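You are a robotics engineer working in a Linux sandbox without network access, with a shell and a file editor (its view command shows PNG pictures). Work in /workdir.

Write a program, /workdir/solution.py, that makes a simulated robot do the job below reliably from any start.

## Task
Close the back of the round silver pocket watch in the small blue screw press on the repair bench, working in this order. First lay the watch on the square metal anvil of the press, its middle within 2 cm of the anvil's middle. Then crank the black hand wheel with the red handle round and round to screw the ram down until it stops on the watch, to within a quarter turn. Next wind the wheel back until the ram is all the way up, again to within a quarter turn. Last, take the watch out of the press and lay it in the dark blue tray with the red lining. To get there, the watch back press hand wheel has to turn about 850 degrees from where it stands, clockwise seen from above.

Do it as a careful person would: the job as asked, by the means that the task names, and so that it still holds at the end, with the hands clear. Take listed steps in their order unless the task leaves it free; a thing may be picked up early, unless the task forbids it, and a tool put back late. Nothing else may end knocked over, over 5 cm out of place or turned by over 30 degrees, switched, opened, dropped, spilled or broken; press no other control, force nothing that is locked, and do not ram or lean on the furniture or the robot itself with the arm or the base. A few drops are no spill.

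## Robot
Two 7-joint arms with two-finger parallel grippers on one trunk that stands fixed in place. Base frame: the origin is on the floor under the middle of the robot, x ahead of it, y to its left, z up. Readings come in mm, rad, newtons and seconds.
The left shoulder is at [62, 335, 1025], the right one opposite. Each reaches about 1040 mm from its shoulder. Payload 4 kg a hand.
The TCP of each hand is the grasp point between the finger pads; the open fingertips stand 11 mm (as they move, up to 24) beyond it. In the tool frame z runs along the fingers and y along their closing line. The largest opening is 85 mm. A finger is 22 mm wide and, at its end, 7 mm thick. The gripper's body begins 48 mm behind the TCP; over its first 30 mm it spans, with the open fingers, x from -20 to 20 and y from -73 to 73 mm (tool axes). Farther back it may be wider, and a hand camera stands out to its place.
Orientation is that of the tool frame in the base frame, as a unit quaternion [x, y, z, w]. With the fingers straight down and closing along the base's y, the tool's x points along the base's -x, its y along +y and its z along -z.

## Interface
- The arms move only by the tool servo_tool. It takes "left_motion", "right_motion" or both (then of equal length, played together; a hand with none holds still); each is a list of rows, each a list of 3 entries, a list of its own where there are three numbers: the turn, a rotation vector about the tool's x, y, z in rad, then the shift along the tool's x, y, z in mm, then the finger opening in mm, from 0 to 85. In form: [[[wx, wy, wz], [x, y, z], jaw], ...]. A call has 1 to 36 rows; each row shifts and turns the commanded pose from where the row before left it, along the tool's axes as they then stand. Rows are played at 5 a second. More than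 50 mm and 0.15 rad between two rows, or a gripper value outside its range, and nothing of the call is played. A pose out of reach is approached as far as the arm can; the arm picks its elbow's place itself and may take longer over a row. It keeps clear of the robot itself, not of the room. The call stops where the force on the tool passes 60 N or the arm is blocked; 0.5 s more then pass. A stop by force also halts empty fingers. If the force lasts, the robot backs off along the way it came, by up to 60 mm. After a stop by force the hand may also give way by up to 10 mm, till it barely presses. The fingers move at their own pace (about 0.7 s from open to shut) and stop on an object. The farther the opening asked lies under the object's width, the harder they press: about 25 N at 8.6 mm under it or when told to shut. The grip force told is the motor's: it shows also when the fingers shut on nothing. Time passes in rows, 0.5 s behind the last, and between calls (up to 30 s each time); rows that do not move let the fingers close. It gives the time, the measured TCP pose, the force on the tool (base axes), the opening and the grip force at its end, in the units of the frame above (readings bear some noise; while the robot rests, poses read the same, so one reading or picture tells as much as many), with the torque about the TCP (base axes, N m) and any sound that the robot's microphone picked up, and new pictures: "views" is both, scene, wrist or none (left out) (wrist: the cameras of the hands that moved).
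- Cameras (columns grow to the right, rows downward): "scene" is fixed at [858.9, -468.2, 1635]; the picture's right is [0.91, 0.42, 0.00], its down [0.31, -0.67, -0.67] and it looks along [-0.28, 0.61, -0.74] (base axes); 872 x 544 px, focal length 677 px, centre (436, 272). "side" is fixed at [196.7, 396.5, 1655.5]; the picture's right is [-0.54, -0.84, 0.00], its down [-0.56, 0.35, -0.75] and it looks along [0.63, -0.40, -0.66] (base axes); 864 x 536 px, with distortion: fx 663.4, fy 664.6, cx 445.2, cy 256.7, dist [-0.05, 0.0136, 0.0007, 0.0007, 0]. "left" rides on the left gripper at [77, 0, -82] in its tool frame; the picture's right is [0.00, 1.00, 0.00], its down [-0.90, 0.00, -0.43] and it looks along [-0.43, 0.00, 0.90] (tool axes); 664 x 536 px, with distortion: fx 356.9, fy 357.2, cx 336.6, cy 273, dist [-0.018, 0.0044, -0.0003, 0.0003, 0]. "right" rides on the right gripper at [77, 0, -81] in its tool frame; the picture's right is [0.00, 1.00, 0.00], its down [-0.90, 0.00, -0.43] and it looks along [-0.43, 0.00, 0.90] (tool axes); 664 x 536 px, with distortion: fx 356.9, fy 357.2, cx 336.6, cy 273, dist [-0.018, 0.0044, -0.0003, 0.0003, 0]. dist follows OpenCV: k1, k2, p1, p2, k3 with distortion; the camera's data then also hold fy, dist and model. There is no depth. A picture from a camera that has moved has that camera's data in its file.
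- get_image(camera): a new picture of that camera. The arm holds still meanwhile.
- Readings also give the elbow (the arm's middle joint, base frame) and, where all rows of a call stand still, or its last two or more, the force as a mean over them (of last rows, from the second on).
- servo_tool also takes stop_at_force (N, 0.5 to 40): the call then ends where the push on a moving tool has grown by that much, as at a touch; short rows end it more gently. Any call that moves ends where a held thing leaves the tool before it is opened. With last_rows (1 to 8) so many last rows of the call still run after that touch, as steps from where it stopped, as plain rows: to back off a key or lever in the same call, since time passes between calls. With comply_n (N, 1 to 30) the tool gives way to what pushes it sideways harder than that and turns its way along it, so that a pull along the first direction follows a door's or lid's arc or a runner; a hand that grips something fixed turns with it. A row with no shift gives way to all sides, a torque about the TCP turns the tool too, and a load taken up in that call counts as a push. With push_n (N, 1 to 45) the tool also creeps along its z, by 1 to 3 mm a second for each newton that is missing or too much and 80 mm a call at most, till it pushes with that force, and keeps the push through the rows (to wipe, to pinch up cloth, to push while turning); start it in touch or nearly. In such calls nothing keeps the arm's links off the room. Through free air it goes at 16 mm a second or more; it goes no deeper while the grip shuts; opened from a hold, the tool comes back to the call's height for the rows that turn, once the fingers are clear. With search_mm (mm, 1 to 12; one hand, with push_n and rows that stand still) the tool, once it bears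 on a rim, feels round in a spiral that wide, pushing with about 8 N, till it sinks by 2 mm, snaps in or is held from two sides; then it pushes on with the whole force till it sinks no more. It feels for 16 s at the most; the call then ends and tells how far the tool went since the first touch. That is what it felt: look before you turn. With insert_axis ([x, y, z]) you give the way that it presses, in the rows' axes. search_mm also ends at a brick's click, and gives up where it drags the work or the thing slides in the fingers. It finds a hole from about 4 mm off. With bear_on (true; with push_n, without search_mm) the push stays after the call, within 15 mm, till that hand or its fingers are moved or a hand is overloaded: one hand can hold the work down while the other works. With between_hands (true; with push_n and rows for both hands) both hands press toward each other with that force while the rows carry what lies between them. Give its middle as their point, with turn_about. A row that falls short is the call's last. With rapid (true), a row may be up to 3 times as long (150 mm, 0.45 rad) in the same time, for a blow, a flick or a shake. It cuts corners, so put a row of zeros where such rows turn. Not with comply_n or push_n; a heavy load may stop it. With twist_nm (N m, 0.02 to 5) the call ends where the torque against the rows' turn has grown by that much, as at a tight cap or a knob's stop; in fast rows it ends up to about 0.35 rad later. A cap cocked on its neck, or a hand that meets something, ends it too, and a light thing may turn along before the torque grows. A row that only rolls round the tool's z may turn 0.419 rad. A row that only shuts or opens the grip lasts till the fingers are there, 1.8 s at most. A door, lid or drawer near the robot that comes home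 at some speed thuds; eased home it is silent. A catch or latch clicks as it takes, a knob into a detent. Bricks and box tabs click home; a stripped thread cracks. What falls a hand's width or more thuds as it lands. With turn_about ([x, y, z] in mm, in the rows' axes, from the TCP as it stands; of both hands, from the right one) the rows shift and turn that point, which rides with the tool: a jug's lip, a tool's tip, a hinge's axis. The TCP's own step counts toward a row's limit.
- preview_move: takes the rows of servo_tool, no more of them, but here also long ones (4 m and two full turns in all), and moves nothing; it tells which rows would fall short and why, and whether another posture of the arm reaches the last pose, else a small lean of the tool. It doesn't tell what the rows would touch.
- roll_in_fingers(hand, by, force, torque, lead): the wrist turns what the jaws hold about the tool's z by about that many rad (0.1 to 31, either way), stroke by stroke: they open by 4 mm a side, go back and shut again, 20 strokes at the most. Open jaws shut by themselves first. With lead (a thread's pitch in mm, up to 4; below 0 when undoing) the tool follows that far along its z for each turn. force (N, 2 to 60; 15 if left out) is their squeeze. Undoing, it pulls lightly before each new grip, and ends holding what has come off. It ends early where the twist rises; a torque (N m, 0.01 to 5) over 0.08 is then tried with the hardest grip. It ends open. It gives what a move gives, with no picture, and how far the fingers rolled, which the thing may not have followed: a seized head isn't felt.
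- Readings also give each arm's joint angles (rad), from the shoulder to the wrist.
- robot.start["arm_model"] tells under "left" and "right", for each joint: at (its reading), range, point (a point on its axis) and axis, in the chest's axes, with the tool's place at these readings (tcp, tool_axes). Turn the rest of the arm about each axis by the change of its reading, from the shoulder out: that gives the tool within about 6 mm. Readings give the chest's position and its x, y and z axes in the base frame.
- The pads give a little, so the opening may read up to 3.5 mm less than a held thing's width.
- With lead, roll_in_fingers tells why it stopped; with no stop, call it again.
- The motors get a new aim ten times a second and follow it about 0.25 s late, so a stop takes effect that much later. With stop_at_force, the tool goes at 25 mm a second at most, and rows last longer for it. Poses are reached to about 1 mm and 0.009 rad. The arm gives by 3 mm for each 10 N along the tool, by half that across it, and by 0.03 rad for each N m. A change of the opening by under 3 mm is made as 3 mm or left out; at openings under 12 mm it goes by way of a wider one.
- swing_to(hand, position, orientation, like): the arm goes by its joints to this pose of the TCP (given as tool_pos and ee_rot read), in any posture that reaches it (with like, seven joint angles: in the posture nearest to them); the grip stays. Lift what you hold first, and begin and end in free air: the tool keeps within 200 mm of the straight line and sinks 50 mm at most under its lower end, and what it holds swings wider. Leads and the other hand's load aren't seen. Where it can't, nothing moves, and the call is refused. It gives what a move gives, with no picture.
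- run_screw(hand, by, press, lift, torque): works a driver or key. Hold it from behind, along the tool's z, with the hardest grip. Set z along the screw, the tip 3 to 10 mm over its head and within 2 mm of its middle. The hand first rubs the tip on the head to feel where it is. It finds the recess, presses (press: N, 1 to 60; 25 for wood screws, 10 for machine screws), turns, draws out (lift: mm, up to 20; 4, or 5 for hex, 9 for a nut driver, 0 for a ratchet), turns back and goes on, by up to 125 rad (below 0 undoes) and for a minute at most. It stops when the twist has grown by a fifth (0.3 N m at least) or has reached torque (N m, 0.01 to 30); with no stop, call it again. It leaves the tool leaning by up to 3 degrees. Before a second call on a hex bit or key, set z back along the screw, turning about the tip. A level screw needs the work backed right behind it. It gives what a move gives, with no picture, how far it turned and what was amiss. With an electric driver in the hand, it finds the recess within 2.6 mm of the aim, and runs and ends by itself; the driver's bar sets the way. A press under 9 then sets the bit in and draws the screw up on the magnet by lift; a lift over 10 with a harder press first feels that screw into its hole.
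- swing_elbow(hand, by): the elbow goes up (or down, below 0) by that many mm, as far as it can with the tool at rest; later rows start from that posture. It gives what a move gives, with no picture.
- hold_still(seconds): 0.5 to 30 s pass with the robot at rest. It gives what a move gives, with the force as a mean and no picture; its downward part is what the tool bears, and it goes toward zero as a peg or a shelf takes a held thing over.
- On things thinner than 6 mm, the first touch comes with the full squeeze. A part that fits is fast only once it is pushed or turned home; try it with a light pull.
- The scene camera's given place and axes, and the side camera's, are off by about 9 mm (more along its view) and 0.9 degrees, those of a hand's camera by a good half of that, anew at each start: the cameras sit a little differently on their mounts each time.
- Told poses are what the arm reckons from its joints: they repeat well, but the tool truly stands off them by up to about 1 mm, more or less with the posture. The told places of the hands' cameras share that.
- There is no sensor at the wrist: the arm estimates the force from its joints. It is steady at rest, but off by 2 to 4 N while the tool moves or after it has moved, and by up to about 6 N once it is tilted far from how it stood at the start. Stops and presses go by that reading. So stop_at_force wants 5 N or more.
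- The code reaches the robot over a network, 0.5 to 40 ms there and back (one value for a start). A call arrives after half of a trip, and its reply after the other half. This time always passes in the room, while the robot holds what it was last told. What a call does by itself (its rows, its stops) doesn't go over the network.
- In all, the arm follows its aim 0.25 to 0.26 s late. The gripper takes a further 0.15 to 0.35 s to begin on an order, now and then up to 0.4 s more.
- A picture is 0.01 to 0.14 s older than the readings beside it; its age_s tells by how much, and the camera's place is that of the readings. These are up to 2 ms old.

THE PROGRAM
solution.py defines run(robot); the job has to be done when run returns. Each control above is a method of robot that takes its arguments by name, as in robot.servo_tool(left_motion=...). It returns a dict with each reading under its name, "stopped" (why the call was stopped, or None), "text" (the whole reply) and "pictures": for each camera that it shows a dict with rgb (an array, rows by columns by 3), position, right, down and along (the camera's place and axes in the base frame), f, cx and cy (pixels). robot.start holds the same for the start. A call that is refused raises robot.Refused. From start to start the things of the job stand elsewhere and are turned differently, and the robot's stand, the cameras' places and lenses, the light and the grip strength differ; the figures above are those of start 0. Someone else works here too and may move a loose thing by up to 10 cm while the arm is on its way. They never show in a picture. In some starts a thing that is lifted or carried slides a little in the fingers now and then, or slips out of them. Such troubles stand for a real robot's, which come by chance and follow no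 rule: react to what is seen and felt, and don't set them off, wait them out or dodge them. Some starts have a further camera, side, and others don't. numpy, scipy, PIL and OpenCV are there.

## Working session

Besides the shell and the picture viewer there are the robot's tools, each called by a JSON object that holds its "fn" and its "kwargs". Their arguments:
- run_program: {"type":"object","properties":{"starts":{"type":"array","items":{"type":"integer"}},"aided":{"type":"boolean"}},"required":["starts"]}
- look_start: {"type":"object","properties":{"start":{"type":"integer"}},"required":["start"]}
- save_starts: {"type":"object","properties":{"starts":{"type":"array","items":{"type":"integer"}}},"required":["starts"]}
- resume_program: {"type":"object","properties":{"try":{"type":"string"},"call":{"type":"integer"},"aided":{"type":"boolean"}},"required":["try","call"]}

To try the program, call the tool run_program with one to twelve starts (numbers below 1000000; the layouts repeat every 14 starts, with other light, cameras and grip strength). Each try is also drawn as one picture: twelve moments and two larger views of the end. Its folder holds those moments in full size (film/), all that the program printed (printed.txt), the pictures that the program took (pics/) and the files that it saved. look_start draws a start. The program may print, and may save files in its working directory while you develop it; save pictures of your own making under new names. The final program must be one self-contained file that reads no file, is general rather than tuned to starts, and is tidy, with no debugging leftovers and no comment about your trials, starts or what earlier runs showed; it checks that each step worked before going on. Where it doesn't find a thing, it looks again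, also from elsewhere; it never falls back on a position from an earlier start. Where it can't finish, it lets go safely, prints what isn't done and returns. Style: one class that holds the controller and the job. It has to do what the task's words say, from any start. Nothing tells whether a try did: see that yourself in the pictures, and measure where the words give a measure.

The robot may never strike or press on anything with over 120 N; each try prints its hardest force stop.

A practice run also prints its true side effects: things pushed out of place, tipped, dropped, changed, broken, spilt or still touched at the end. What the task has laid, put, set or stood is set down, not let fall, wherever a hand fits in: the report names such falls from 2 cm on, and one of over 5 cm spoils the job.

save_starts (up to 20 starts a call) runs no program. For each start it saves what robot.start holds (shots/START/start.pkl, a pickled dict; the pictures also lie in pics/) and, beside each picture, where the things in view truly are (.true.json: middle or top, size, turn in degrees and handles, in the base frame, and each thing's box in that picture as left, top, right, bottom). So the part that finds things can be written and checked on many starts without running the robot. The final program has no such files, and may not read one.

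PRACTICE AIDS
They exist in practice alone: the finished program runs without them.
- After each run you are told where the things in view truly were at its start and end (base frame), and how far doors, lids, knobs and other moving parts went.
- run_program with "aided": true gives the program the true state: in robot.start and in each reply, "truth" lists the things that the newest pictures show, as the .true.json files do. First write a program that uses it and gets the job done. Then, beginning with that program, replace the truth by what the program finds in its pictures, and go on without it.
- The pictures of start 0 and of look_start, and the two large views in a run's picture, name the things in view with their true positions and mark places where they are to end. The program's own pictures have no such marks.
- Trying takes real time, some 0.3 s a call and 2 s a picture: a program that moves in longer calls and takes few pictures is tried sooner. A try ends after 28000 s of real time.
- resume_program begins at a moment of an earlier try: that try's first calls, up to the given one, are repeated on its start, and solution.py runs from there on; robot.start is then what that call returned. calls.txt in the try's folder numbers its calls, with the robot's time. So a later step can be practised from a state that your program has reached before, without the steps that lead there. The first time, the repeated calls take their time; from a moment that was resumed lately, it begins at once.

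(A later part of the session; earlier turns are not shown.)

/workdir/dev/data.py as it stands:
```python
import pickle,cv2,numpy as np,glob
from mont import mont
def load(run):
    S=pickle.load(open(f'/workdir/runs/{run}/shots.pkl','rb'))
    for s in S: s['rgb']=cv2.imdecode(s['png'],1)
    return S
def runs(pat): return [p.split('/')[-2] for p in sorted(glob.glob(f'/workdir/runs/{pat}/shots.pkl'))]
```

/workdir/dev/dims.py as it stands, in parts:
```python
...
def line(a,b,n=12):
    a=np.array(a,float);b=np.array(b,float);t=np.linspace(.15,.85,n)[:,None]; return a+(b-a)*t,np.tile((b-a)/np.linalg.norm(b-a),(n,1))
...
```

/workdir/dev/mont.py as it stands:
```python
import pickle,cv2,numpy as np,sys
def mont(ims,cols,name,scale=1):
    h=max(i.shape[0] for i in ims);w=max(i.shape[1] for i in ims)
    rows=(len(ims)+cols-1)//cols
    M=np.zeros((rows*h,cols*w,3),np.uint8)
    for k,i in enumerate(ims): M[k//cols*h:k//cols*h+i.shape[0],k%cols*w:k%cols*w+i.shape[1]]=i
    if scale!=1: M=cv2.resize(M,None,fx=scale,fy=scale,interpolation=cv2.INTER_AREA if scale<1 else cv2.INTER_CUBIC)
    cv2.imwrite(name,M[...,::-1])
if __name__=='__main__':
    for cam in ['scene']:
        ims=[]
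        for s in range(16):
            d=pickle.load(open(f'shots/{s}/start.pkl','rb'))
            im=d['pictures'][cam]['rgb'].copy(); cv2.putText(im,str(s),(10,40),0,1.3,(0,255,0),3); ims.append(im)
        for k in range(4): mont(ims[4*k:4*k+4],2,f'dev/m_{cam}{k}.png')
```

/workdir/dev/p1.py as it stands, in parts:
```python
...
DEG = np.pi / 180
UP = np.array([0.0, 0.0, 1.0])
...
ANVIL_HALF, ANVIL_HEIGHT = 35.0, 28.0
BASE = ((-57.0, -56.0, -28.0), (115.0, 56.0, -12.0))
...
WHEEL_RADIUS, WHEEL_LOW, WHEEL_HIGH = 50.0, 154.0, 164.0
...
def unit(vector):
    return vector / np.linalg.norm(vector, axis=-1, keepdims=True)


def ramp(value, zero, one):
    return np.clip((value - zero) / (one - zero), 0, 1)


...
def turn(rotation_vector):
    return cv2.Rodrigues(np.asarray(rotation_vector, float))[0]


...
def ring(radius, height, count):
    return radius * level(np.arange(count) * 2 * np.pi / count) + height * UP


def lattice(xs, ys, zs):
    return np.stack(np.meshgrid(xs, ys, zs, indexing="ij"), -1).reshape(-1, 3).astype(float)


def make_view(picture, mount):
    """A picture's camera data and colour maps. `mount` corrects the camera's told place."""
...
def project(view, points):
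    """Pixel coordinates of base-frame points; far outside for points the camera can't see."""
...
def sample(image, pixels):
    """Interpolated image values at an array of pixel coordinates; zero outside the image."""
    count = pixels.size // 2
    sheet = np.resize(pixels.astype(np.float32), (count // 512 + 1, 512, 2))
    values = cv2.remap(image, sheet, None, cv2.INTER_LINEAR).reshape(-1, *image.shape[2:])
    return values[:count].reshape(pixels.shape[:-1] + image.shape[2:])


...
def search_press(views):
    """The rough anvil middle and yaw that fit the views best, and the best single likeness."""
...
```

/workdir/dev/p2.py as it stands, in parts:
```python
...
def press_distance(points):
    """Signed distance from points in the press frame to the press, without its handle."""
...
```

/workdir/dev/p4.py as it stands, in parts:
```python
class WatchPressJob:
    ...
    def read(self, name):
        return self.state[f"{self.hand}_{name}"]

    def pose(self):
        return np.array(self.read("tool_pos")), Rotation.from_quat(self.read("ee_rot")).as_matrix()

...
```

{"fn": "run_program", "kwargs": {"starts": [2,3,5,9,11,13,15], "aided": true}}

```text
start 2: the program ran to its end; ended at 228 s after 136 calls; force stops 0; side effects: none; picture: runs/009_start2/film.png
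truly, at the start (base frame, mm): pocket watch middle [721.0, -233.0, 860.0], turned -163.0 degrees; watch press anvil top [809.0, -324.0, 881.0], turned -131.0 degrees; watch back press hand wheel middle [814.0, -327.0, 1044.0], turned to 180.0 degrees (shut 0.0, open 1300.0); finished repairs tray top [652.0, -372.0, 857.0], turned 130.0 degrees; pocket watch middle [670.0, -134.0, 860.0], turned -126.0 degrees; gift plaque middle [451.0, -367.0, 857.0], turned -131.0 degrees; gift plaque middle [524.0, -285.0, 857.0], turned -131.0 degrees; pocket watch middle [736.0, -59.0, 860.0], turned -126.0 degrees; solder reel middle [452.0, -502.0, 866.0], turned 49.0 degrees; torch cell middle [774.0, 14.0, 878.0], turned -131.0 degrees; engraving pen switch middle [662.0, -521.0, 1023.0], slid to -0.0 (shut 0.0, open 2.0)
truly, at the end (base frame, mm): pocket watch middle [651.0, -372.0, 864.0], turned -140.0 degrees; watch press anvil top [809.0, -324.0, 881.0], turned -131.0 degrees; watch back press hand wheel middle [805.0, -320.0, 1044.0], turned to 0.0 degrees (shut 0.0, open 1300.0); finished repairs tray top [652.0, -372.0, 857.0], turned 130.0 degrees; engraving pen switch middle [662.0, -521.0, 1023.0], slid to -0.0 (shut 0.0, open 2.0); engraving pen middle [660.0, -523.0, 941.0], turned -131.0 degrees; watch box middle [796.0, -591.0, 1318.0], turned -129.0 degrees; watch box middle [865.0, -504.0, 1318.0], turned -131.0 degrees; watch box lid middle [796.0, -591.0, 1344.0], turned to -0.0 degrees (shut 0.0, open 105.0); watch box lid middle [865.0, -503.0, 1344.0], turned to -0.0 degrees (shut 0.0, open 105.0); watch back press ram middle [809.0, -324.0, 954.0], slid to 0.0 (shut 0.0, open 36.0); gift plaque middle [524.0, -285.0, 857.0], turned -131.0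 degrees; finished repairs tray middle [652.0, -372.0, 863.0], turned 130.0 degrees; gift plaque middle [451.0, -367.0, 857.0], turned -131.0 degrees; watch box middle [935.0, -423.0, 1318.0], turned -133.0 degrees; watch box lid middle [935.0, -422.0, 1344.0], turned to -0.0 degrees (shut 0.0, open 105.0)
truly, parts that move: watch back press hand wheel turns from 0 (shut) to 1300 (open) degrees: 180 at the start, 0 to 1052.8 on the way, 0 at the end; engraving pen switch slides from 0 (shut) to 2 (open) mm: -0 at the start, -0 to -0 on the way, -0 at the end; watch back press ram slides from 0 (shut) to 36 (open) mm: 5 at the start, 0 to 29.2 on the way, 0 at the end; watch box lid turns from 0 (shut) to 105 (open) degrees: -0 at the start, -0 to -0 on the way, -0 at the end; watch box lid turns from 0 (shut) to 105 (open) degrees: -0 at the start, -0 to -0 on the way, -0 at the end; watch box lid turns from 0 (shut) to 105 (open) degrees: -0 at the start, -0 to -0 on the way, -0 at the end; demagnetiser key slides from 0 (shut) to 2 (open) mm: -0 at the start, -0 to -0 on the way, -0 at the end; cell tester probe arm turns from -2 (shut) to 95 (open) degrees: 95 at the start, 95 to 95 on the way, 95 at the end
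Done: lay the watch on the anvil
The ram stopped after 874 degrees clockwise.
Done: screw the ram down onto the watch
The ram reached its top after 1053 degrees back.
Done: wind the ram all the way up
Done: lay the watch in the tray
cpu 6

start 3: the program ran to its end; ended at 208 s after 121 calls; force stops 0; side effects: none; picture: runs/009_start3/film.png
truly, at the start (base frame, mm): pocket watch middle [791.0, -67.0, 862.0], turned 50.0 degrees; watch press anvil top [922.0, -141.0, 884.0], turned -136.0 degrees; watch back press hand wheel middle [925.0, -145.0, 1046.0], turned to 180.0 degrees (shut 0.0, open 1300.0); finished repairs tray top [696.0, -182.0, 860.0], turned 76.0 degrees; pendant middle [360.0, -368.0, 863.0], turned 104.0 degrees; solder reel middle [497.0, -294.0, 868.0], turned 44.0 degrees; pendant middle [296.0, -430.0, 863.0], turned 44.0 degrees; gift plaque middle [506.0, -159.0, 860.0], turned -136.0 degrees; locket middle [224.0, -486.0, 863.0], turned 24.0 degrees
truly, at the end (base frame, mm): pocket watch middle [696.0, -182.0, 866.0], turned 43.0 degrees; watch press anvil top [922.0, -141.0, 884.0], turned -136.0 degrees; watch back press hand wheel middle [918.0, -137.0, 1046.0], turned to 0.0 degrees (shut 0.0, open 1300.0); finished repairs tray top [696.0, -182.0, 860.0], turned 76.0 degrees; engraving pen switch middle [759.0, -327.0, 1026.0], slid to -0.0 (shut 0.0, open 2.0); engraving pen middle [758.0, -329.0, 944.0], turned -136.0 degrees; solder reel middle [497.0, -294.0, 868.0], turned 44.0 degrees; watch box middle [888.0, -407.0, 1321.0], turned -133.0 degrees; gift plaque middle [506.0, -159.0, 860.0], turned -136.0 degrees; watch box lid middle [888.0, -407.0, 1346.0], turned to -0.0 degrees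 (shut 0.0, open 105.0); finished repairs tray middle [696.0, -182.0, 866.0], turned 76.0 degrees; gift plaque middle [585.0, -82.0, 860.0], turned -136.0 degrees; soldering iron middle [594.0, -586.0, 978.0], turned 44.0 degrees; soldering station switch middle [619.0, -475.0, 883.0], slid to -0.0 (shut 0.0, open 2.0); watch box middle [964.0, -325.0, 1321.0], turned -135.0 degrees; anklet bells drawer middle [650.0, -662.0, 1240.0], slid to 0.0 (shut 0.0, open 115.0)
truly, parts that move: watch back press hand wheel turns from 0 (shut) to 1300 (open) degrees: 180 at the start, -0 to 1054.2 on the way, 0 at the end; engraving pen switch slides from 0 (shut) to 2 (open) mm: -0 at the start, -0 to -0 on the way, -0 at the end; watch box lid turns from 0 (shut) to 105 (open) degrees: -0 at the start, -0 to -0 on the way, -0 at the end; soldering station switch slides from 0 (shut) to 2 (open) mm: -0 at the start, -0 to -0 on the way, -0 at the end; watch box lid turns from 0 (shut) to 105 (open) degrees: -0 at the start, -0 to -0 on the way, -0 at the end; watch box lid turns from 0 (shut) to 105 (open) degrees: -0 at the start, -0 to -0 on the way, -0 at the end; watch back press ram slides from 0 (shut) to 36 (open) mm: 5 at the start, 0 to 29.3 on the way, 0 at the end; demagnetiser key slides from 0 (shut) to 2 (open) mm: -0 at the start, -0 to -0 on the way, -0 at the end
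Done: lay the watch on the anvil
The ram stopped after 873 degrees clockwise.
Done: screw the ram down onto the watch
The ram reached its top after 1054 degrees back.
Done: wind the ram all the way up
Done: lay the watch in the tray
cpu 5

start 5: the program ran to its end; ended at 199 s after 111 calls; force stops 0; side effects: none; picture: runs/009_start5/film.png
truly, at the start (base frame, mm): pocket watch middle [779.0, -143.0, 860.0], turned 59.0 degrees; watch press anvil top [833.0, 96.0, 882.0], turned -88.0 degrees; watch back press hand wheel middle [839.0, 96.0, 1044.0], turned to 180.0 degrees (shut 0.0, open 1300.0); finished repairs tray top [723.0, -302.0, 858.0], turned 92.0 degrees; torch cell middle [573.0, 315.0, 879.0], turned -88.0 degrees; pocket watch middle [605.0, 60.0, 860.0], turned -83.0 degrees; gift plaque middle [608.0, -250.0, 858.0], turned -88.0 degrees; torch cell middle [571.0, 365.0, 879.0], turned -88.0 degrees; pocket watch middle [609.0, -40.0, 860.0], turned -83.0 degrees
truly, at the end (base frame, mm): pocket watch middle [724.0, -300.0, 864.0], turned 40.0 degrees; watch press anvil top [833.0, 96.0, 882.0], turned -88.0 degrees; watch back press hand wheel middle [828.0, 96.0, 1044.0], turned to 0.0 degrees (shut 0.0, open 1300.0); finished repairs tray top [723.0, -302.0, 858.0], turned 92.0 degrees; torch cell middle [573.0, 315.0, 879.0], turned -88.0 degrees; pocket watch middle [605.0, 60.0, 860.0], turned -83.0 degrees; cell tester probe arm middle [766.0, 373.0, 985.0], turned to 95.0 degrees (shut -2.0, open 95.0); torch cell middle [571.0, 365.0, 879.0], turned -88.0 degrees; watch back press ram middle [833.0, 96.0, 954.0], slid to 0.0 (shut 0.0, open 36.0); gift plaque middle [613.0, -360.0, 858.0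], turned -88.0 degrees; torch cell middle [569.0, 415.0, 879.0], turned -88.0 degrees; gift plaque middle [608.0, -250.0, 858.0], turned -88.0 degrees; pocket watch middle [609.0, -40.0, 860.0], turned -83.0 degrees; cell tester middle [706.0, 371.0, 893.0], turned -88.0 degrees; pendant middle [628.0, -474.0, 861.0], turned 152.0 degrees
truly, parts that move: watch back press hand wheel turns from 0 (shut) to 1300 (open) degrees: 180 at the start, -0 to 1055.3 on the way, 0 at the end; cell tester probe arm turns from -2 (shut) to 95 (open) degrees: 95 at the start, 95 to 95 on the way, 95 at the end; watch back press ram slides from 0 (shut) to 36 (open) mm: 5 at the start, 0 to 29.3 on the way, 0 at the end; demagnetiser key slides from 0 (shut) to 2 (open) mm: -0 at the start, -0 to -0 on the way, -0 at the end; bulb tester key slides from 0 (shut) to 2 (open) mm: -0 at the start, -0 to -0 on the way, -0 at the end; engraving pen switch slides from 0 (shut) to 2 (open) mm: -0 at the start, -0 to -0 on the way, -0 at the end; soldering station switch slides from 0 (shut) to 2 (open) mm: -0 at the start, -0 to -0 on the way, -0 at the end; repair bench second upper drawer slides from 0 (shut) to 340 (open) mm: 0 at the start, 0 to 0 on the way, 0 at the end
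Done: lay the watch on the anvil
The ram stopped after 876 degrees clockwise.
Done: screw the ram down onto the watch
The ram reached its top after 1056 degrees back.
Done: wind the ram all the way up
Done: lay the watch in the tray
cpu 5

start 9: the program ran to its end; ended at 221 s after 120 calls; force stops 0; side effects: none; picture: runs/009_start9/film.png
truly, at the start (base frame, mm): pocket watch middle [792.0, -95.0, 854.0], turned 87.0 degrees; watch press anvil top [910.0, -209.0, 876.0], turned -134.0 degrees; watch back press hand wheel middle [914.0, -212.0, 1038.0], turned to 180.0 degrees (shut 0.0, open 1300.0); finished repairs tray top [700.0, -264.0, 852.0], turned -69.0 degrees; pendant middle [357.0, -455.0, 855.0], turned 106.0 degrees; solder reel middle [564.0, -354.0, 860.0], turned 46.0 degrees; pendant middle [295.0, -520.0, 855.0], turned 46.0 degrees; gift plaque middle [568.0, -219.0, 852.0], turned -134.0 degrees
truly, at the end (base frame, mm): pocket watch middle [700.0, -264.0, 858.0], turned 83.0 degrees; watch press anvil top [910.0, -209.0, 876.0], turned -134.0 degrees; watch back press hand wheel middle [906.0, -205.0, 1038.0], turned to 0.1 degrees (shut 0.0, open 1300.0); finished repairs tray top [700.0, -264.0, 852.0], turned -69.0 degrees; engraving pen switch middle [754.0, -400.0, 1018.0], slid to -0.0 (shut 0.0, open 2.0); engraving pen middle [753.0, -402.0, 936.0], turned -134.0 degrees; solder reel middle [564.0, -354.0, 860.0], turned 46.0 degrees; gift plaque middle [568.0, -219.0, 852.0], turned -134.0 degrees; watch box middle [886.0, -476.0, 1313.0], turned -131.0 degrees; watch box lid middle [886.0, -475.0, 1338.0], turned to -0.0 degrees (shut 0.0, open 105.0); finished repairs tray middle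 [700.0, -264.0, 858.0], turned -69.0 degrees; gift plaque middle [644.0, -140.0, 852.0], turned -134.0 degrees; watch box middle [959.0, -391.0, 1313.0], turned -133.0 degrees; watch box lid middle [959.0, -391.0, 1338.0], turned to -0.0 degrees (shut 0.0, open 105.0); soldering station switch middle [619.0, -553.0, 875.0], slid to -0.0 (shut 0.0, open 2.0)
truly, parts that move: watch back press hand wheel turns from 0 (shut) to 1300 (open) degrees: 180 at the start, -0 to 1054.4 on the way, 0.1 at the end; engraving pen switch slides from 0 (shut) to 2 (open) mm: -0 at the start, -0 to -0 on the way, -0 at the end; watch box lid turns from 0 (shut) to 105 (open) degrees: -0 at the start, -0 to -0 on the way, -0 at the end; watch box lid turns from 0 (shut) to 105 (open) degrees: -0 at the start, -0 to -0 on the way, -0 at the end; watch back press ram slides from 0 (shut) to 36 (open) mm: 5 at the start, 0 to 29.3 on the way, 0 at the end; watch box lid turns from 0 (shut) to 105 (open) degrees: -0 at the start, -0 to -0 on the way, -0 at the end; soldering station switch slides from 0 (shut) to 2 (open) mm: -0 at the start, -0 to -0 on the way, -0 at the end; demagnetiser key slides from 0 (shut) to 2 (open) mm: -0 at the start, -0 to -0 on the way, -0 at the end
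Done: lay the watch on the anvil
The ram stopped after 876 degrees clockwise.
Done: screw the ram down onto the watch
The ram reached its top after 1055 degrees back.
Done: wind the ram all the way up
Done: lay the watch in the tray
cpu 5

start 11: the program ran to its end; ended at 212 s after 117 calls; force stops 0; side effects: none; picture: runs/009_start11/film.png
truly, at the start (base frame, mm): pocket watch middle [894.0, 14.0, 856.0], turned 38.0 degrees; watch press anvil top [928.0, -146.0, 878.0], turned -131.0 degrees; watch back press hand wheel middle [932.0, -150.0, 1040.0], turned to 180.0 degrees (shut 0.0, open 1300.0); finished repairs tray top [732.0, -205.0, 854.0], turned -14.0 degrees; gift plaque middle [565.0, -198.0, 854.0], turned -131.0 degrees; pendant middle [387.0, -418.0, 857.0], turned 109.0 degrees
truly, at the end (base frame, mm): pocket watch middle [732.0, -204.0, 860.0], turned 34.0 degrees; watch press anvil top [928.0, -146.0, 878.0], turned -131.0 degrees; watch back press hand wheel middle [924.0, -143.0, 1040.0], turned to 0.0 degrees (shut 0.0, open 1300.0); finished repairs tray top [732.0, -205.0, 854.0], turned -14.0 degrees; engraving pen switch middle [781.0, -345.0, 1020.0], slid to -0.0 (shut 0.0, open 2.0); engraving pen middle [780.0, -347.0, 938.0], turned -131.0 degrees; gift plaque middle [565.0, -198.0, 854.0], turned -131.0 degrees; solder reel middle [567.0, -332.0, 862.0], turned 49.0 degrees; gift plaque middle [637.0, -115.0, 854.0], turned -131.0 degrees; finished repairs tray middle [732.0, -205.0, 860.0], turned -14.0 degrees; watch box middle [917.0, -414.0, 1315.0], turned -129.0 degrees; watch box lid middle [917.0, -414.0, 1340.0], turned to -0.0 degrees (shut 0.0, open 105.0); pendant middle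 [387.0, -418.0, 857.0], turned 109.0 degrees; soldering iron middle [638.0, -617.0, 972.0], turned 49.0 degrees; soldering station switch middle [654.0, -504.0, 877.0], slid to -0.0 (shut 0.0, open 2.0); watch box middle [985.0, -326.0, 1315.0], turned -131.0 degrees
truly, parts that move: watch back press hand wheel turns from 0 (shut) to 1300 (open) degrees: 180 at the start, -0 to 1053.8 on the way, 0 at the end; engraving pen switch slides from 0 (shut) to 2 (open) mm: -0 at the start, -0 to -0 on the way, -0 at the end; watch box lid turns from 0 (shut) to 105 (open) degrees: -0 at the start, -0 to -0 on the way, -0 at the end; watch box lid turns from 0 (shut) to 105 (open) degrees: -0 at the start, -0 to -0 on the way, -0 at the end; watch box lid turns from 0 (shut) to 105 (open) degrees: -0 at the start, -0 to -0 on the way, -0 at the end; soldering station switch slides from 0 (shut) to 2 (open) mm: -0 at the start, -0 to -0 on the way, -0 at the end; watch back press ram slides from 0 (shut) to 36 (open) mm: 5 at the start, 0 to 29.3 on the way, 0 at the end; demagnetiser key slides from 0 (shut) to 2 (open) mm: -0 at the start, -0 to -0 on the way, -0 at the end
Done: lay the watch on the anvil
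The ram stopped after 873 degrees clockwise.
Done: screw the ram down onto the watch
The ram reached its top after 1053 degrees back.
Done: wind the ram all the way up
Done: lay the watch in the tray
cpu 5

start 13: the program ran to its end; ended at 218 s after 126 calls; force stops 0; side effects: none; picture: runs/009_start13/film.png
truly, at the start (base frame, mm): pocket watch middle [712.0, -179.0, 848.0], turned 105.0 degrees; watch press anvil top [945.0, -133.0, 869.0], turned -134.0 degrees; watch back press hand wheel middle [948.0, -136.0, 1032.0], turned to 180.0 degrees (shut 0.0, open 1300.0); finished repairs tray top [607.0, -372.0, 845.0], turned 148.0 degrees; pocket watch middle [680.0, -74.0, 848.0], turned -129.0 degrees; gift plaque middle [526.0, -218.0, 845.0], turned -134.0 degrees; gift plaque middle [450.0, -297.0, 845.0], turned -134.0 degrees; pocket watch middle [750.0, -3.0, 848.0], turned -129.0 degrees; pendant middle [389.0, -373.0, 848.0], turned 106.0 degrees
truly, at the end (base frame, mm): pocket watch middle [606.0, -373.0, 852.0], turned 88.0 degrees; watch press anvil top [945.0, -133.0, 869.0], turned -134.0 degrees; watch back press hand wheel middle [941.0, -129.0, 1032.0], turned to 0.0 degrees (shut 0.0, open 1300.0); finished repairs tray top [607.0, -372.0, 845.0], turned 148.0 degrees; engraving pen switch middle [787.0, -323.0, 1011.0], slid to -0.0 (shut 0.0, open 2.0); engraving pen middle [786.0, -324.0, 929.0], turned -134.0 degrees; gift plaque middle [526.0, -218.0, 845.0], turned -134.0 degrees; gift plaque middle [450.0, -297.0, 845.0], turned -134.0 degrees; watch box middle [918.0, -399.0, 1306.0], turned -132.0 degrees; finished repairs tray middle [607.0, -372.0, 851.0], turned 148.0 degrees;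 watch box lid middle [918.0, -399.0, 1332.0], turned to -0.0 degrees (shut 0.0, open 105.0); soldering iron middle [629.0, -586.0, 963.0], turned 46.0 degrees; jump rings packet middle [670.0, -644.0, 1295.0], turned -142.0 degrees; pocket watch middle [680.0, -74.0, 848.0], turned -129.0 degrees; solder reel middle [444.0, -431.0, 854.0], turned 46.0 degrees; pendant middle [389.0, -373.0, 848.0], turned 106.0 degrees
truly, parts that move: watch back press hand wheel turns from 0 (shut) to 1300 (open) degrees: 180 at the start, 0 to 1053.9 on the way, 0 at the end; engraving pen switch slides from 0 (shut) to 2 (open) mm: -0 at the start, -0 to -0 on the way, -0 at the end; watch box lid turns from 0 (shut) to 105 (open) degrees: -0 at the start, -0 to -0 on the way, -0 at the end; soldering station switch slides from 0 (shut) to 2 (open) mm: -0 at the start, -0 to -0 on the way, -0 at the end; watch box lid turns from 0 (shut) to 105 (open) degrees: -0 at the start, -0 to -0 on the way, -0 at the end; watch box lid turns from 0 (shut) to 105 (open) degrees: -0 at the start, -0 to -0 on the way, -0 at the end; watch back press ram slides from 0 (shut) to 36 (open) mm: 5 at the start, 0 to 29.3 on the way, 0 at the end; demagnetiser key slides from 0 (shut) to 2 (open) mm: -0 at the start, -0 to -0 on the way, -0 at the end
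Done: lay the watch on the anvil
The ram stopped after 874 degrees clockwise.
Done: screw the ram down onto the watch
The ram reached its top after 1055 degrees back.
Done: wind the ram all the way up
Done: lay the watch in the tray
cpu 5

start 15: the program ran to its end; ended at 200 s after 112 calls; force stops 0; side effects: none; picture: runs/009_start15/film.png
truly, at the start (base frame, mm): pocket watch middle [753.0, 387.0, 849.0], turned -91.0 degrees; watch press anvil top [842.0, 469.0, 871.0], turned -92.0 degrees; watch back press hand wheel middle [847.0, 469.0, 1033.0], turned to 180.0 degrees (shut 0.0, open 1300.0); finished repairs tray top [759.0, 69.0, 847.0], turned -92.0 degrees; gift plaque middle [586.0, 12.0, 847.0], turned -92.0 degrees; pocket watch middle [607.0, 332.0, 849.0], turned -87.0 degrees; gift plaque middle [590.0, 122.0, 847.0], turned -92.0 degrees; pendant middle [593.0, -83.0, 850.0], turned 148.0 degrees; pocket watch middle [610.0, 431.0, 849.0], turned -87.0 degrees
truly, at the end (base frame, mm): pocket watch middle [759.0, 68.0, 853.0], turned -107.0 degrees; watch press anvil top [842.0, 469.0, 871.0], turned -92.0 degrees; watch back press hand wheel middle [836.0, 469.0, 1033.0], turned to 0.1 degrees (shut 0.0, open 1300.0); finished repairs tray top [759.0, 69.0, 847.0], turned -92.0 degrees; pocket watch middle [610.0, 431.0, 849.0], turned -87.0 degrees; pocket watch middle [607.0, 332.0, 849.0], turned -87.0 degrees; rinsing bowl middle [593.0, -373.0, 868.0], turned 88.0 degrees; watch back press ram middle [842.0, 469.0, 943.0], slid to 0.0 (shut 0.0, open 36.0); engraving pen switch middle [853.0, 222.0, 1013.0], slid to -0.0 (shut 0.0, open 2.0); locket middle [577.0, -263.0, 850.0], turned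 68.0 degrees; pendant middle [590.0, -173.0, 850.0], turned 88.0 degrees; engraving pen middle [853.0, 220.0, 931.0], turned -92.0 degrees; tongs middle [526.0, -587.0, 858.0], turned 93.0 degrees
truly, parts that move: watch back press hand wheel turns from 0 (shut) to 1300 (open) degrees: 180 at the start, 0 to 1054.9 on the way, 0.1 at the end; engraving pen switch slides from 0 (shut) to 2 (open) mm: -0 at the start, -0 to -0 on the way, -0 at the end; watch back press ram slides from 0 (shut) to 36 (open) mm: 5 at the start, 0 to 29.3 on the way, 0 at the end; watch box lid turns from 0 (shut) to 105 (open) degrees: -0 at the start, -0 to -0 on the way, -0 at the end; watch box lid turns from 0 (shut) to 105 (open) degrees: -0 at the start, -0 to -0 on the way, -0 at the end; cell tester probe arm turns from -2 (shut) to 95 (open) degrees: 95 at the start, 95 to 95 on the way, 95 at the end; demagnetiser key slides from 0 (shut) to 2 (open) mm: -0 at the start, -0 to -0 on the way, -0 at the end; repair bench second upper drawer slides from 0 (shut) to 340 (open) mm: 0 at the start, 0 to 0 on the way, 0 at the end
Done: lay the watch on the anvil
The ram stopped after 874 degrees clockwise.
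Done: screw the ram down onto the watch
The ram reached its top after 1055 degrees back.
Done: wind the ram all the way up
Done: lay the watch in the tray
cpu 5
```

```bash
cd /workdir/dev && grep -h -c "out of reach" ../runs/009*/log.txt | tr '\n' ' '; python -c "
from data import *
S=load('009_start3'); S2=load('009_start15')
print([s['tag'].split('/')[-1] for s in S[:10]], S[4]['state']['right_finger_gap'])
z=lambda im,k: cv2.resize(im,None,fx=k,fy=k,interpolation=cv2.INTER_CUBIC)
M=np.hstack([z(S[4]['rgb'][20:420,220:450],2),z(S2[4]['rgb'][20:420,230:440],2),z(S2[4]['rgb'][330:530,40:220],4)])
cv2.imwrite('a.png',M[...,::-1])
"
```

```text
0 0 0 0 0 0 0 ['survey', 'overlook', 'overlook', 'overlook', 'overlook', 'find_watch', 'pick', 'pick', 'slide_in_fingers', 'find_watch'] 85.0
```

View /workdir/dev/a.png

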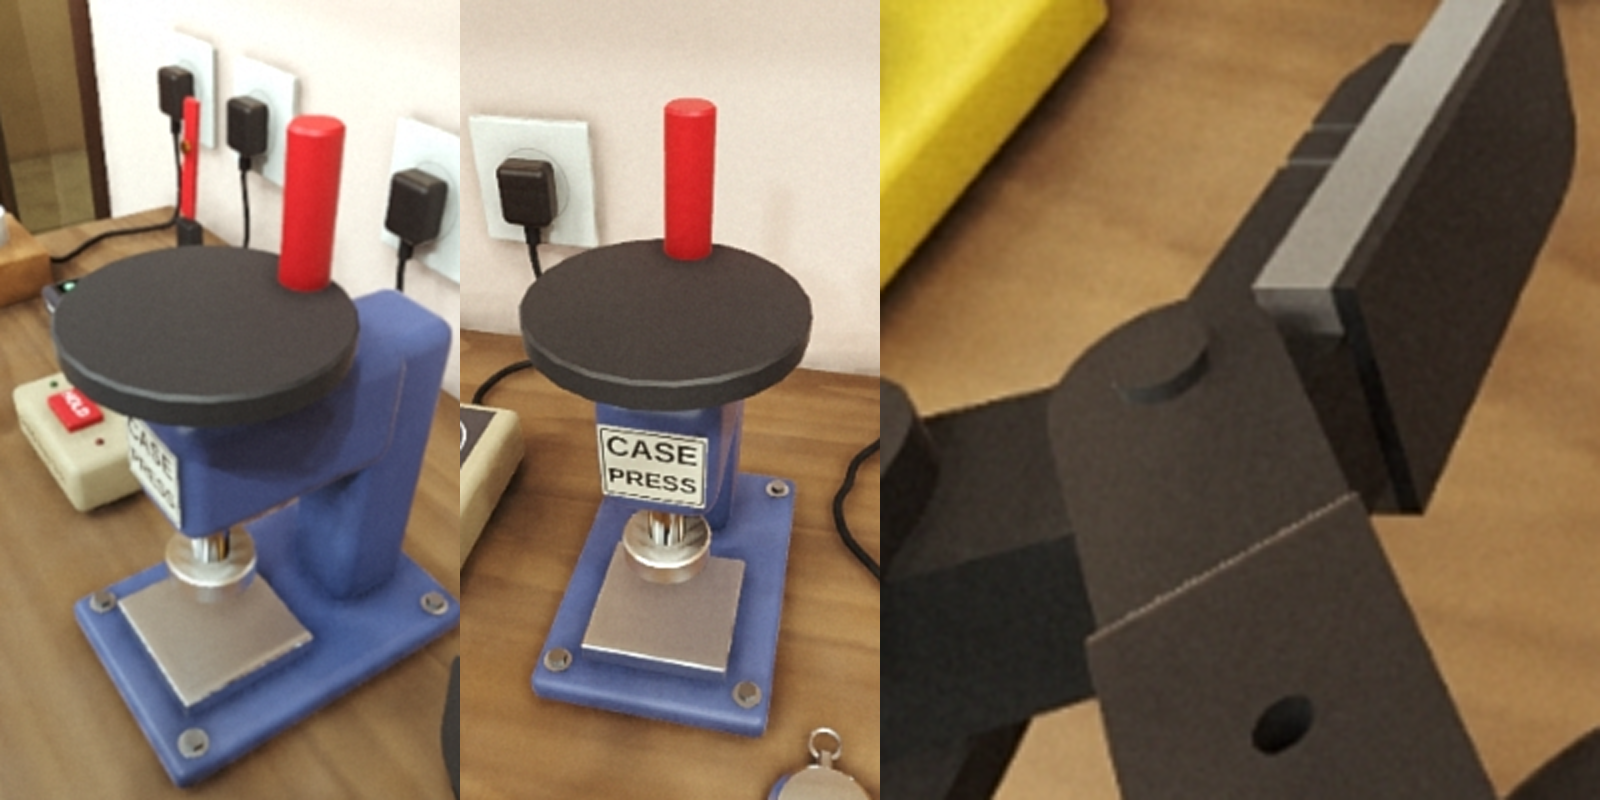

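```bash
cd /workdir/dev && cat > p3.py <<'E'


def border(corners, count):
    """Short strokes (pairs of points) along a polygon's sides, clear of its corners."""
    corners = np.asarray(corners, float)
    sides = np.roll(corners, -1, 0) - corners
    points = corners[:, None] + sides[:, None] * np.linspace(0.05, 0.95, count + 2)[1:-1, None]
    return np.stack([points, points + unit(sides)[:, None]], 2).reshape(-1, 2, 3)


def rectangle(x0, y0, x1, y1, z=0.0):
    return np.array([[x0, y0, z], [x1, y0, z], [x1, y1, z], [x0, y1, z]], float)


def press_edges(eye):
    """Strokes along the outlines of the press as seen from a point in its frame, with their colours.

    Outlines run counterclockwise; a colour weighs log RGB so that it is greater inside.
    """
    groups = [(border(LABEL, 5), (1, 0, 0))]
    for strokes, near, far, colour in (
            (border(rectangle(-ANVIL_HALF, -ANVIL_HALF, ANVIL_HALF, ANVIL_HALF), 8), 0, 0, (1, 0, -0.7)),
            (border(rectangle(*BASE[0][:2], *BASE[1][:2]), 8), BASE_NEAR, BASE_FAR, (-1, 0, 1)),
            (border(ring(WHEEL_RADIUS, 0, 36), 1), WHEEL_LOW, WHEEL_HIGH, (-0.3, -0.4, -0.3))):
        facing = np.cross(strokes[:, 1] - strokes[:, 0], eye - strokes[:, 0])[:, 2:] < 0
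        strokes[..., 2] = np.where(facing, near, far)
        groups.append((strokes, colour))
    strokes = np.vstack([strokes for strokes, _ in groups])
    colours = np.vstack([[colour] * len(strokes) for strokes, colour in groups])
    rays = strokes[:, :1] + unit(eye - strokes[:, :1]) * np.arange(6, 260, 4)[:, None]
    seen = press_distance(rays).min(1) > 0
    return strokes[seen], colours[seen]


def finger_edges():
    """Strokes round the light strip and under the dark pad of each wide open finger, in the tool frame."""
    inner, outer, back, tip = STRIP
    strip = border([[11, inner, back], [11, outer, back], [11, outer, tip], [11, inner, tip]], 4)
    pad = border([[PAD[0], PAD[1], tip], [PAD[0], PAD[1], back]], 4)[:4]
    strokes = np.vstack([strip, pad[:, ::-1]])
    colours = np.repeat([0.33, -0.33], [len(strip), len(pad)])[:, None] * np.ones(3)
    return np.vstack([strokes, strokes[:, ::-1] * [1, -1, 1]]), np.vstack([colours, colours])


def across(view, strokes):
    """The pixels of some strokes and the outward normals there."""
    pixels = project(view, strokes)
    return pixels[..., 0, :], unit(pixels[..., 1, :] - pixels[..., 0, :] + 1e-9)[..., ::-1] * [-1, 1]


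def find_edges(view, strokes, colours, reach):
    """Where the picture has each stroke's edge, within `reach` pixels, and its weighted normal."""
    pixels, normals = across(view, strokes)
    steps = np.arange(-reach - 1, reach + 1.1, 0.25)
    values = sample(view.rgb, pixels[:, None] + normals[:, None] * steps[:, None])
    profile = (values / (values.mean(1, keepdims=True) + 8) * colours[:, None]).sum(2)
    fall, steps = profile[:, :-8] - profile[:, 8:], steps[4:-4]
    best = steps[(fall * (1 - 0.4 * (steps / reach) ** 2)).argmax(1)]
    near = np.maximum(fall, 1e-6) ** 3 * (np.abs(steps - best[:, None]) <= 2)
    found = pixels + normals * ((near * steps).sum(1) / near.sum(1))[:, None]
    return found, normals * ramp(fall.max(1), 0.08, 0.25)[:, None]


def search_mount(view):
    """Shift a hand camera's told place to where the fingers fit its picture best."""
    strokes, colours = finger_edges()
    strokes = view.pose[0] + strokes @ view.pose[1].T
    for step in (2.0, 0.6):
        span = np.arange(-8, 9) * step
        shifts = lattice(span, span, span)
        pixels, normals = across(view, strokes - (shifts @ view.axes.T)[:, None, None])
        light = cv2.GaussianBlur(view.log[..., 2], (0, 0), 1.5 * step)
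        fall = sample(light, pixels - 3 * step * normals) - sample(light, pixels + 3 * step * normals)
        view.mount[:3] += shifts[np.tanh(3 * fall * colours[:, 2]).sum(1).argmax()]


def fit_press(views, anvil, yaw):
    """Fit the press and the hand camera's mount (in place) to the edges in some views.

    Gives the anvil's middle, the yaw, and the share of the press's edges that were matched.
    """
    mount = views[0].mount
    finger_strokes, finger_colours = finger_edges()
    fingers = [view.pose[0] + finger_strokes @ view.pose[1].T for view in views]
    presses = [press_edges((view.eye - anvil) @ turn(yaw * UP)) for view in views]

    def strokes(x):
        mount[:] = x[4:]
        return [np.vstack([finger, x[:3] + press[0] @ turn(x[3] * UP).T]) for finger, press in zip(fingers, presses)]

    def misses(x):
        return [((project(view, model[:, 0]) - found) * normals).sum(1)
                for view, model, (found, normals) in zip(views, strokes(x), edges)]

    x = np.r_[anvil, yaw, mount]
    for reach in (12, 8, 5, 3, 2.5):
        edges = [find_edges(view, model, np.vstack([finger_colours, press[1]]), reach)
                 for view, model, press in zip(views, strokes(x), presses)]
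        x = least_squares(lambda x: np.concatenate([*misses(x), x[4:7] / 10, x[7:] / DEG]), x,
                          loss="cauchy", f_scale=reach / 5, x_scale="jac").x
    matched = [((np.abs(miss) < 1.2) & normals.any(1))[len(finger_strokes):].mean()
               for miss, (_, normals) in zip(misses(x), edges)]
    return x[:3], x[3], np.mean(matched)
E
cat > t3.py <<'E'
import sys,time,pickle
exec(open('p1.py').read()+open('p2.py').read()+open('p3.py').read())
from data import *
np.set_printoptions(precision=2,suppress=True,linewidth=200)
D=dict(a=35,lx=-23.8,ly=20.6,l0=93,l1=130,b0=-57,b1=115,by=56,bn=-27,bf=-13,wr=49.5,w0=154,w1=164,s0=43.7,s1=50,s2=-26.5,s3=11,px=-11,py=42.5)
def setd(d):
    g=globals(); g.update(ANVIL_HALF=d['a'],LABEL=[[d['lx'],d['ly'],d['l0']],[d['lx'],-d['ly'],d['l0']],[d['lx'],-d['ly'],d['l1']],[d['lx'],d['ly'],d['l1']]],BASE=((d['b0'],-d['by'],-28),(d['b1'],d['by'],-14)),BASE_NEAR=d['bn'],BASE_FAR=d['bf'],WHEEL_RADIUS=d['wr'],WHEEL_LOW=d['w0'],WHEEL_HIGH=d['w1'],STRIP=[d['s%d'%i] for i in range(4)],PAD=(d['px'],d['py']))
def V(s,m):
    v=make_view(s,m); h=s['cam']; v.hand=h; v.pose=np.array(s['state'][h+'_tool_pos']),Rotation.from_quat(s['state'][h+'_ee_rot']).as_matrix(); v.gap=s['state'][h+'_finger_gap']; return v
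if __name__=='__main__':
  D['a']=30; setd(D); ims=[]
  for r in runs('009*')[:4]:
    S=load(r); m=np.zeros(6); vs=[V(s,m) for s in S[1:5]]; A,y=S[2]['anvil'],S[2]['yaw']; t=time.time()
    search_mount(vs[0]); m0=m.copy(); a0,y0,l=search_press(vs); a,yy,q=fit_press(vs,a0,y0)
    print(r,m0[:3],a0-A,round((y0-y)/DEG,1),round(l,2),'->',a-A,round((yy-y)/DEG,1),m*[1,1,1,57,57,57],round(q,2),round(time.time()-t,1))
    v=vs[3]; im=cv2.resize(S[4]['rgb'],None,fx=2,fy=2,interpolation=cv2.INTER_CUBIC)
    P=np.vstack([a+press_edges((v.eye-a)@turn(yy*UP))[0]@turn(yy*UP).T,v.pose[0]+finger_edges()[0]@v.pose[1].T])
    for p,n in zip(*across(v,P)): p=p*2+.5; cv2.line(im,tuple(p.round().astype(int)),tuple((p+n*5).round().astype(int)),(0,255,0),1)
    ims.append(im[200:1000,200:900])
  mont(ims[:2],2,'a.png')
E
python t3.py
```

```text
009_start11 [ -8.2 -16.2   9.2] [23. 21.  2.] -1.0 0.77 -> [19.68 17.98 -3.77] -1.7 [ -6.56 -18.79   7.98  -0.84  -0.17   0.11] 0.46 1.6
009_start13 [10.  -5.2  7.4] [ 15.  -4. -12.] -1.0 0.79 -> [ 12.2    1.39 -17.19] -0.6 [12.07 -6.    7.3  -0.52 -1.16  0.03] 0.46 1.6
009_start15 [ 15.4 -14.8   9.2] [ 43.  -9. -17.] -1.0 0.75 -> [ 38.91  -6.48 -15.8 ] -0.4 [ 16.15 -16.59  10.09  -1.2   -0.32   0.37] 0.39 1.6
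009_start2 [ -8.  -16.6   8.6] [22. 13.  2.] -1.0 0.73 -> [13.44 11.67  1.68] -1.8 [ -8.18 -18.11   8.94  -1.01   0.05  -0.15] 0.49 1.5
```

View /workdir/dev/a.png

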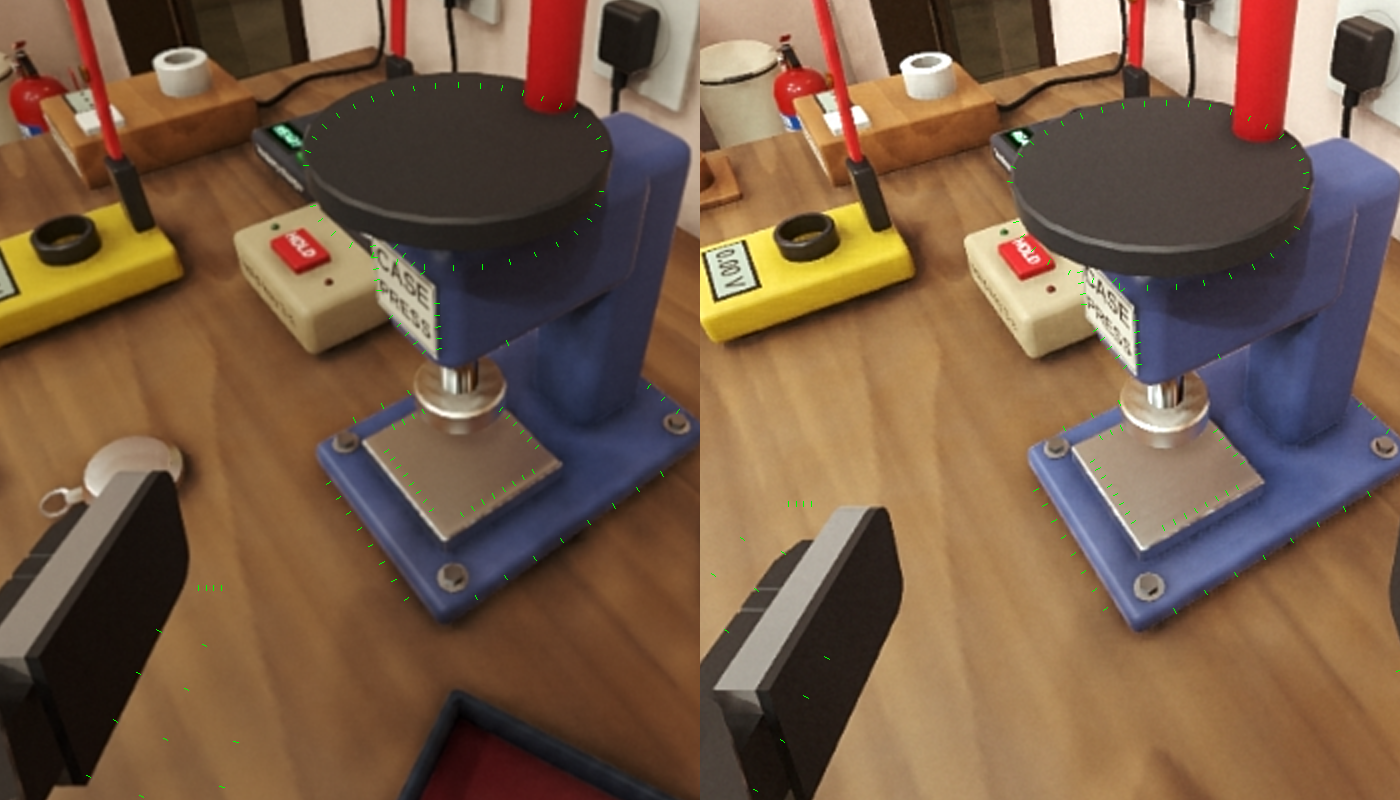

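```bash
cd /workdir/dev && sed -i 's/np.vstack(\[strip, pad\[:, ::-1\]\])/np.vstack([strip, pad])/' p3.py && cat > t4.py <<'E'
import t3; from t3 import *
setd(D); ims=[]
for r in runs('009*')[:3]:
    S=load(r); v=V(S[1],np.zeros(6)); im=cv2.resize(S[1]['rgb'],None,fx=2,fy=2,interpolation=cv2.INTER_CUBIC)
    print(v.gap,v.pose[1].T@(v.eye-v.pose[0]))
    for p,n in zip(*across(v,v.pose[0]+finger_edges()[0]@v.pose[1].T)): p=p*2+.5; cv2.circle(im,tuple(p.round().astype(int)),2,(255,0,0),-1); cv2.line(im,tuple(p.round().astype(int)),tuple((p+n*9).round().astype(int)),(0,255,0),1)
    ims.append(im[600:1072,80:1250])
mont(ims[:2],1,'a.png',.9)
E
python t4.py
```

```text
85.2 [ 75.63  -0.33 -81.34]
85.1 [ 75.64  -0.43 -81.33]
85.2 [ 78.18   1.29 -81.44]
```

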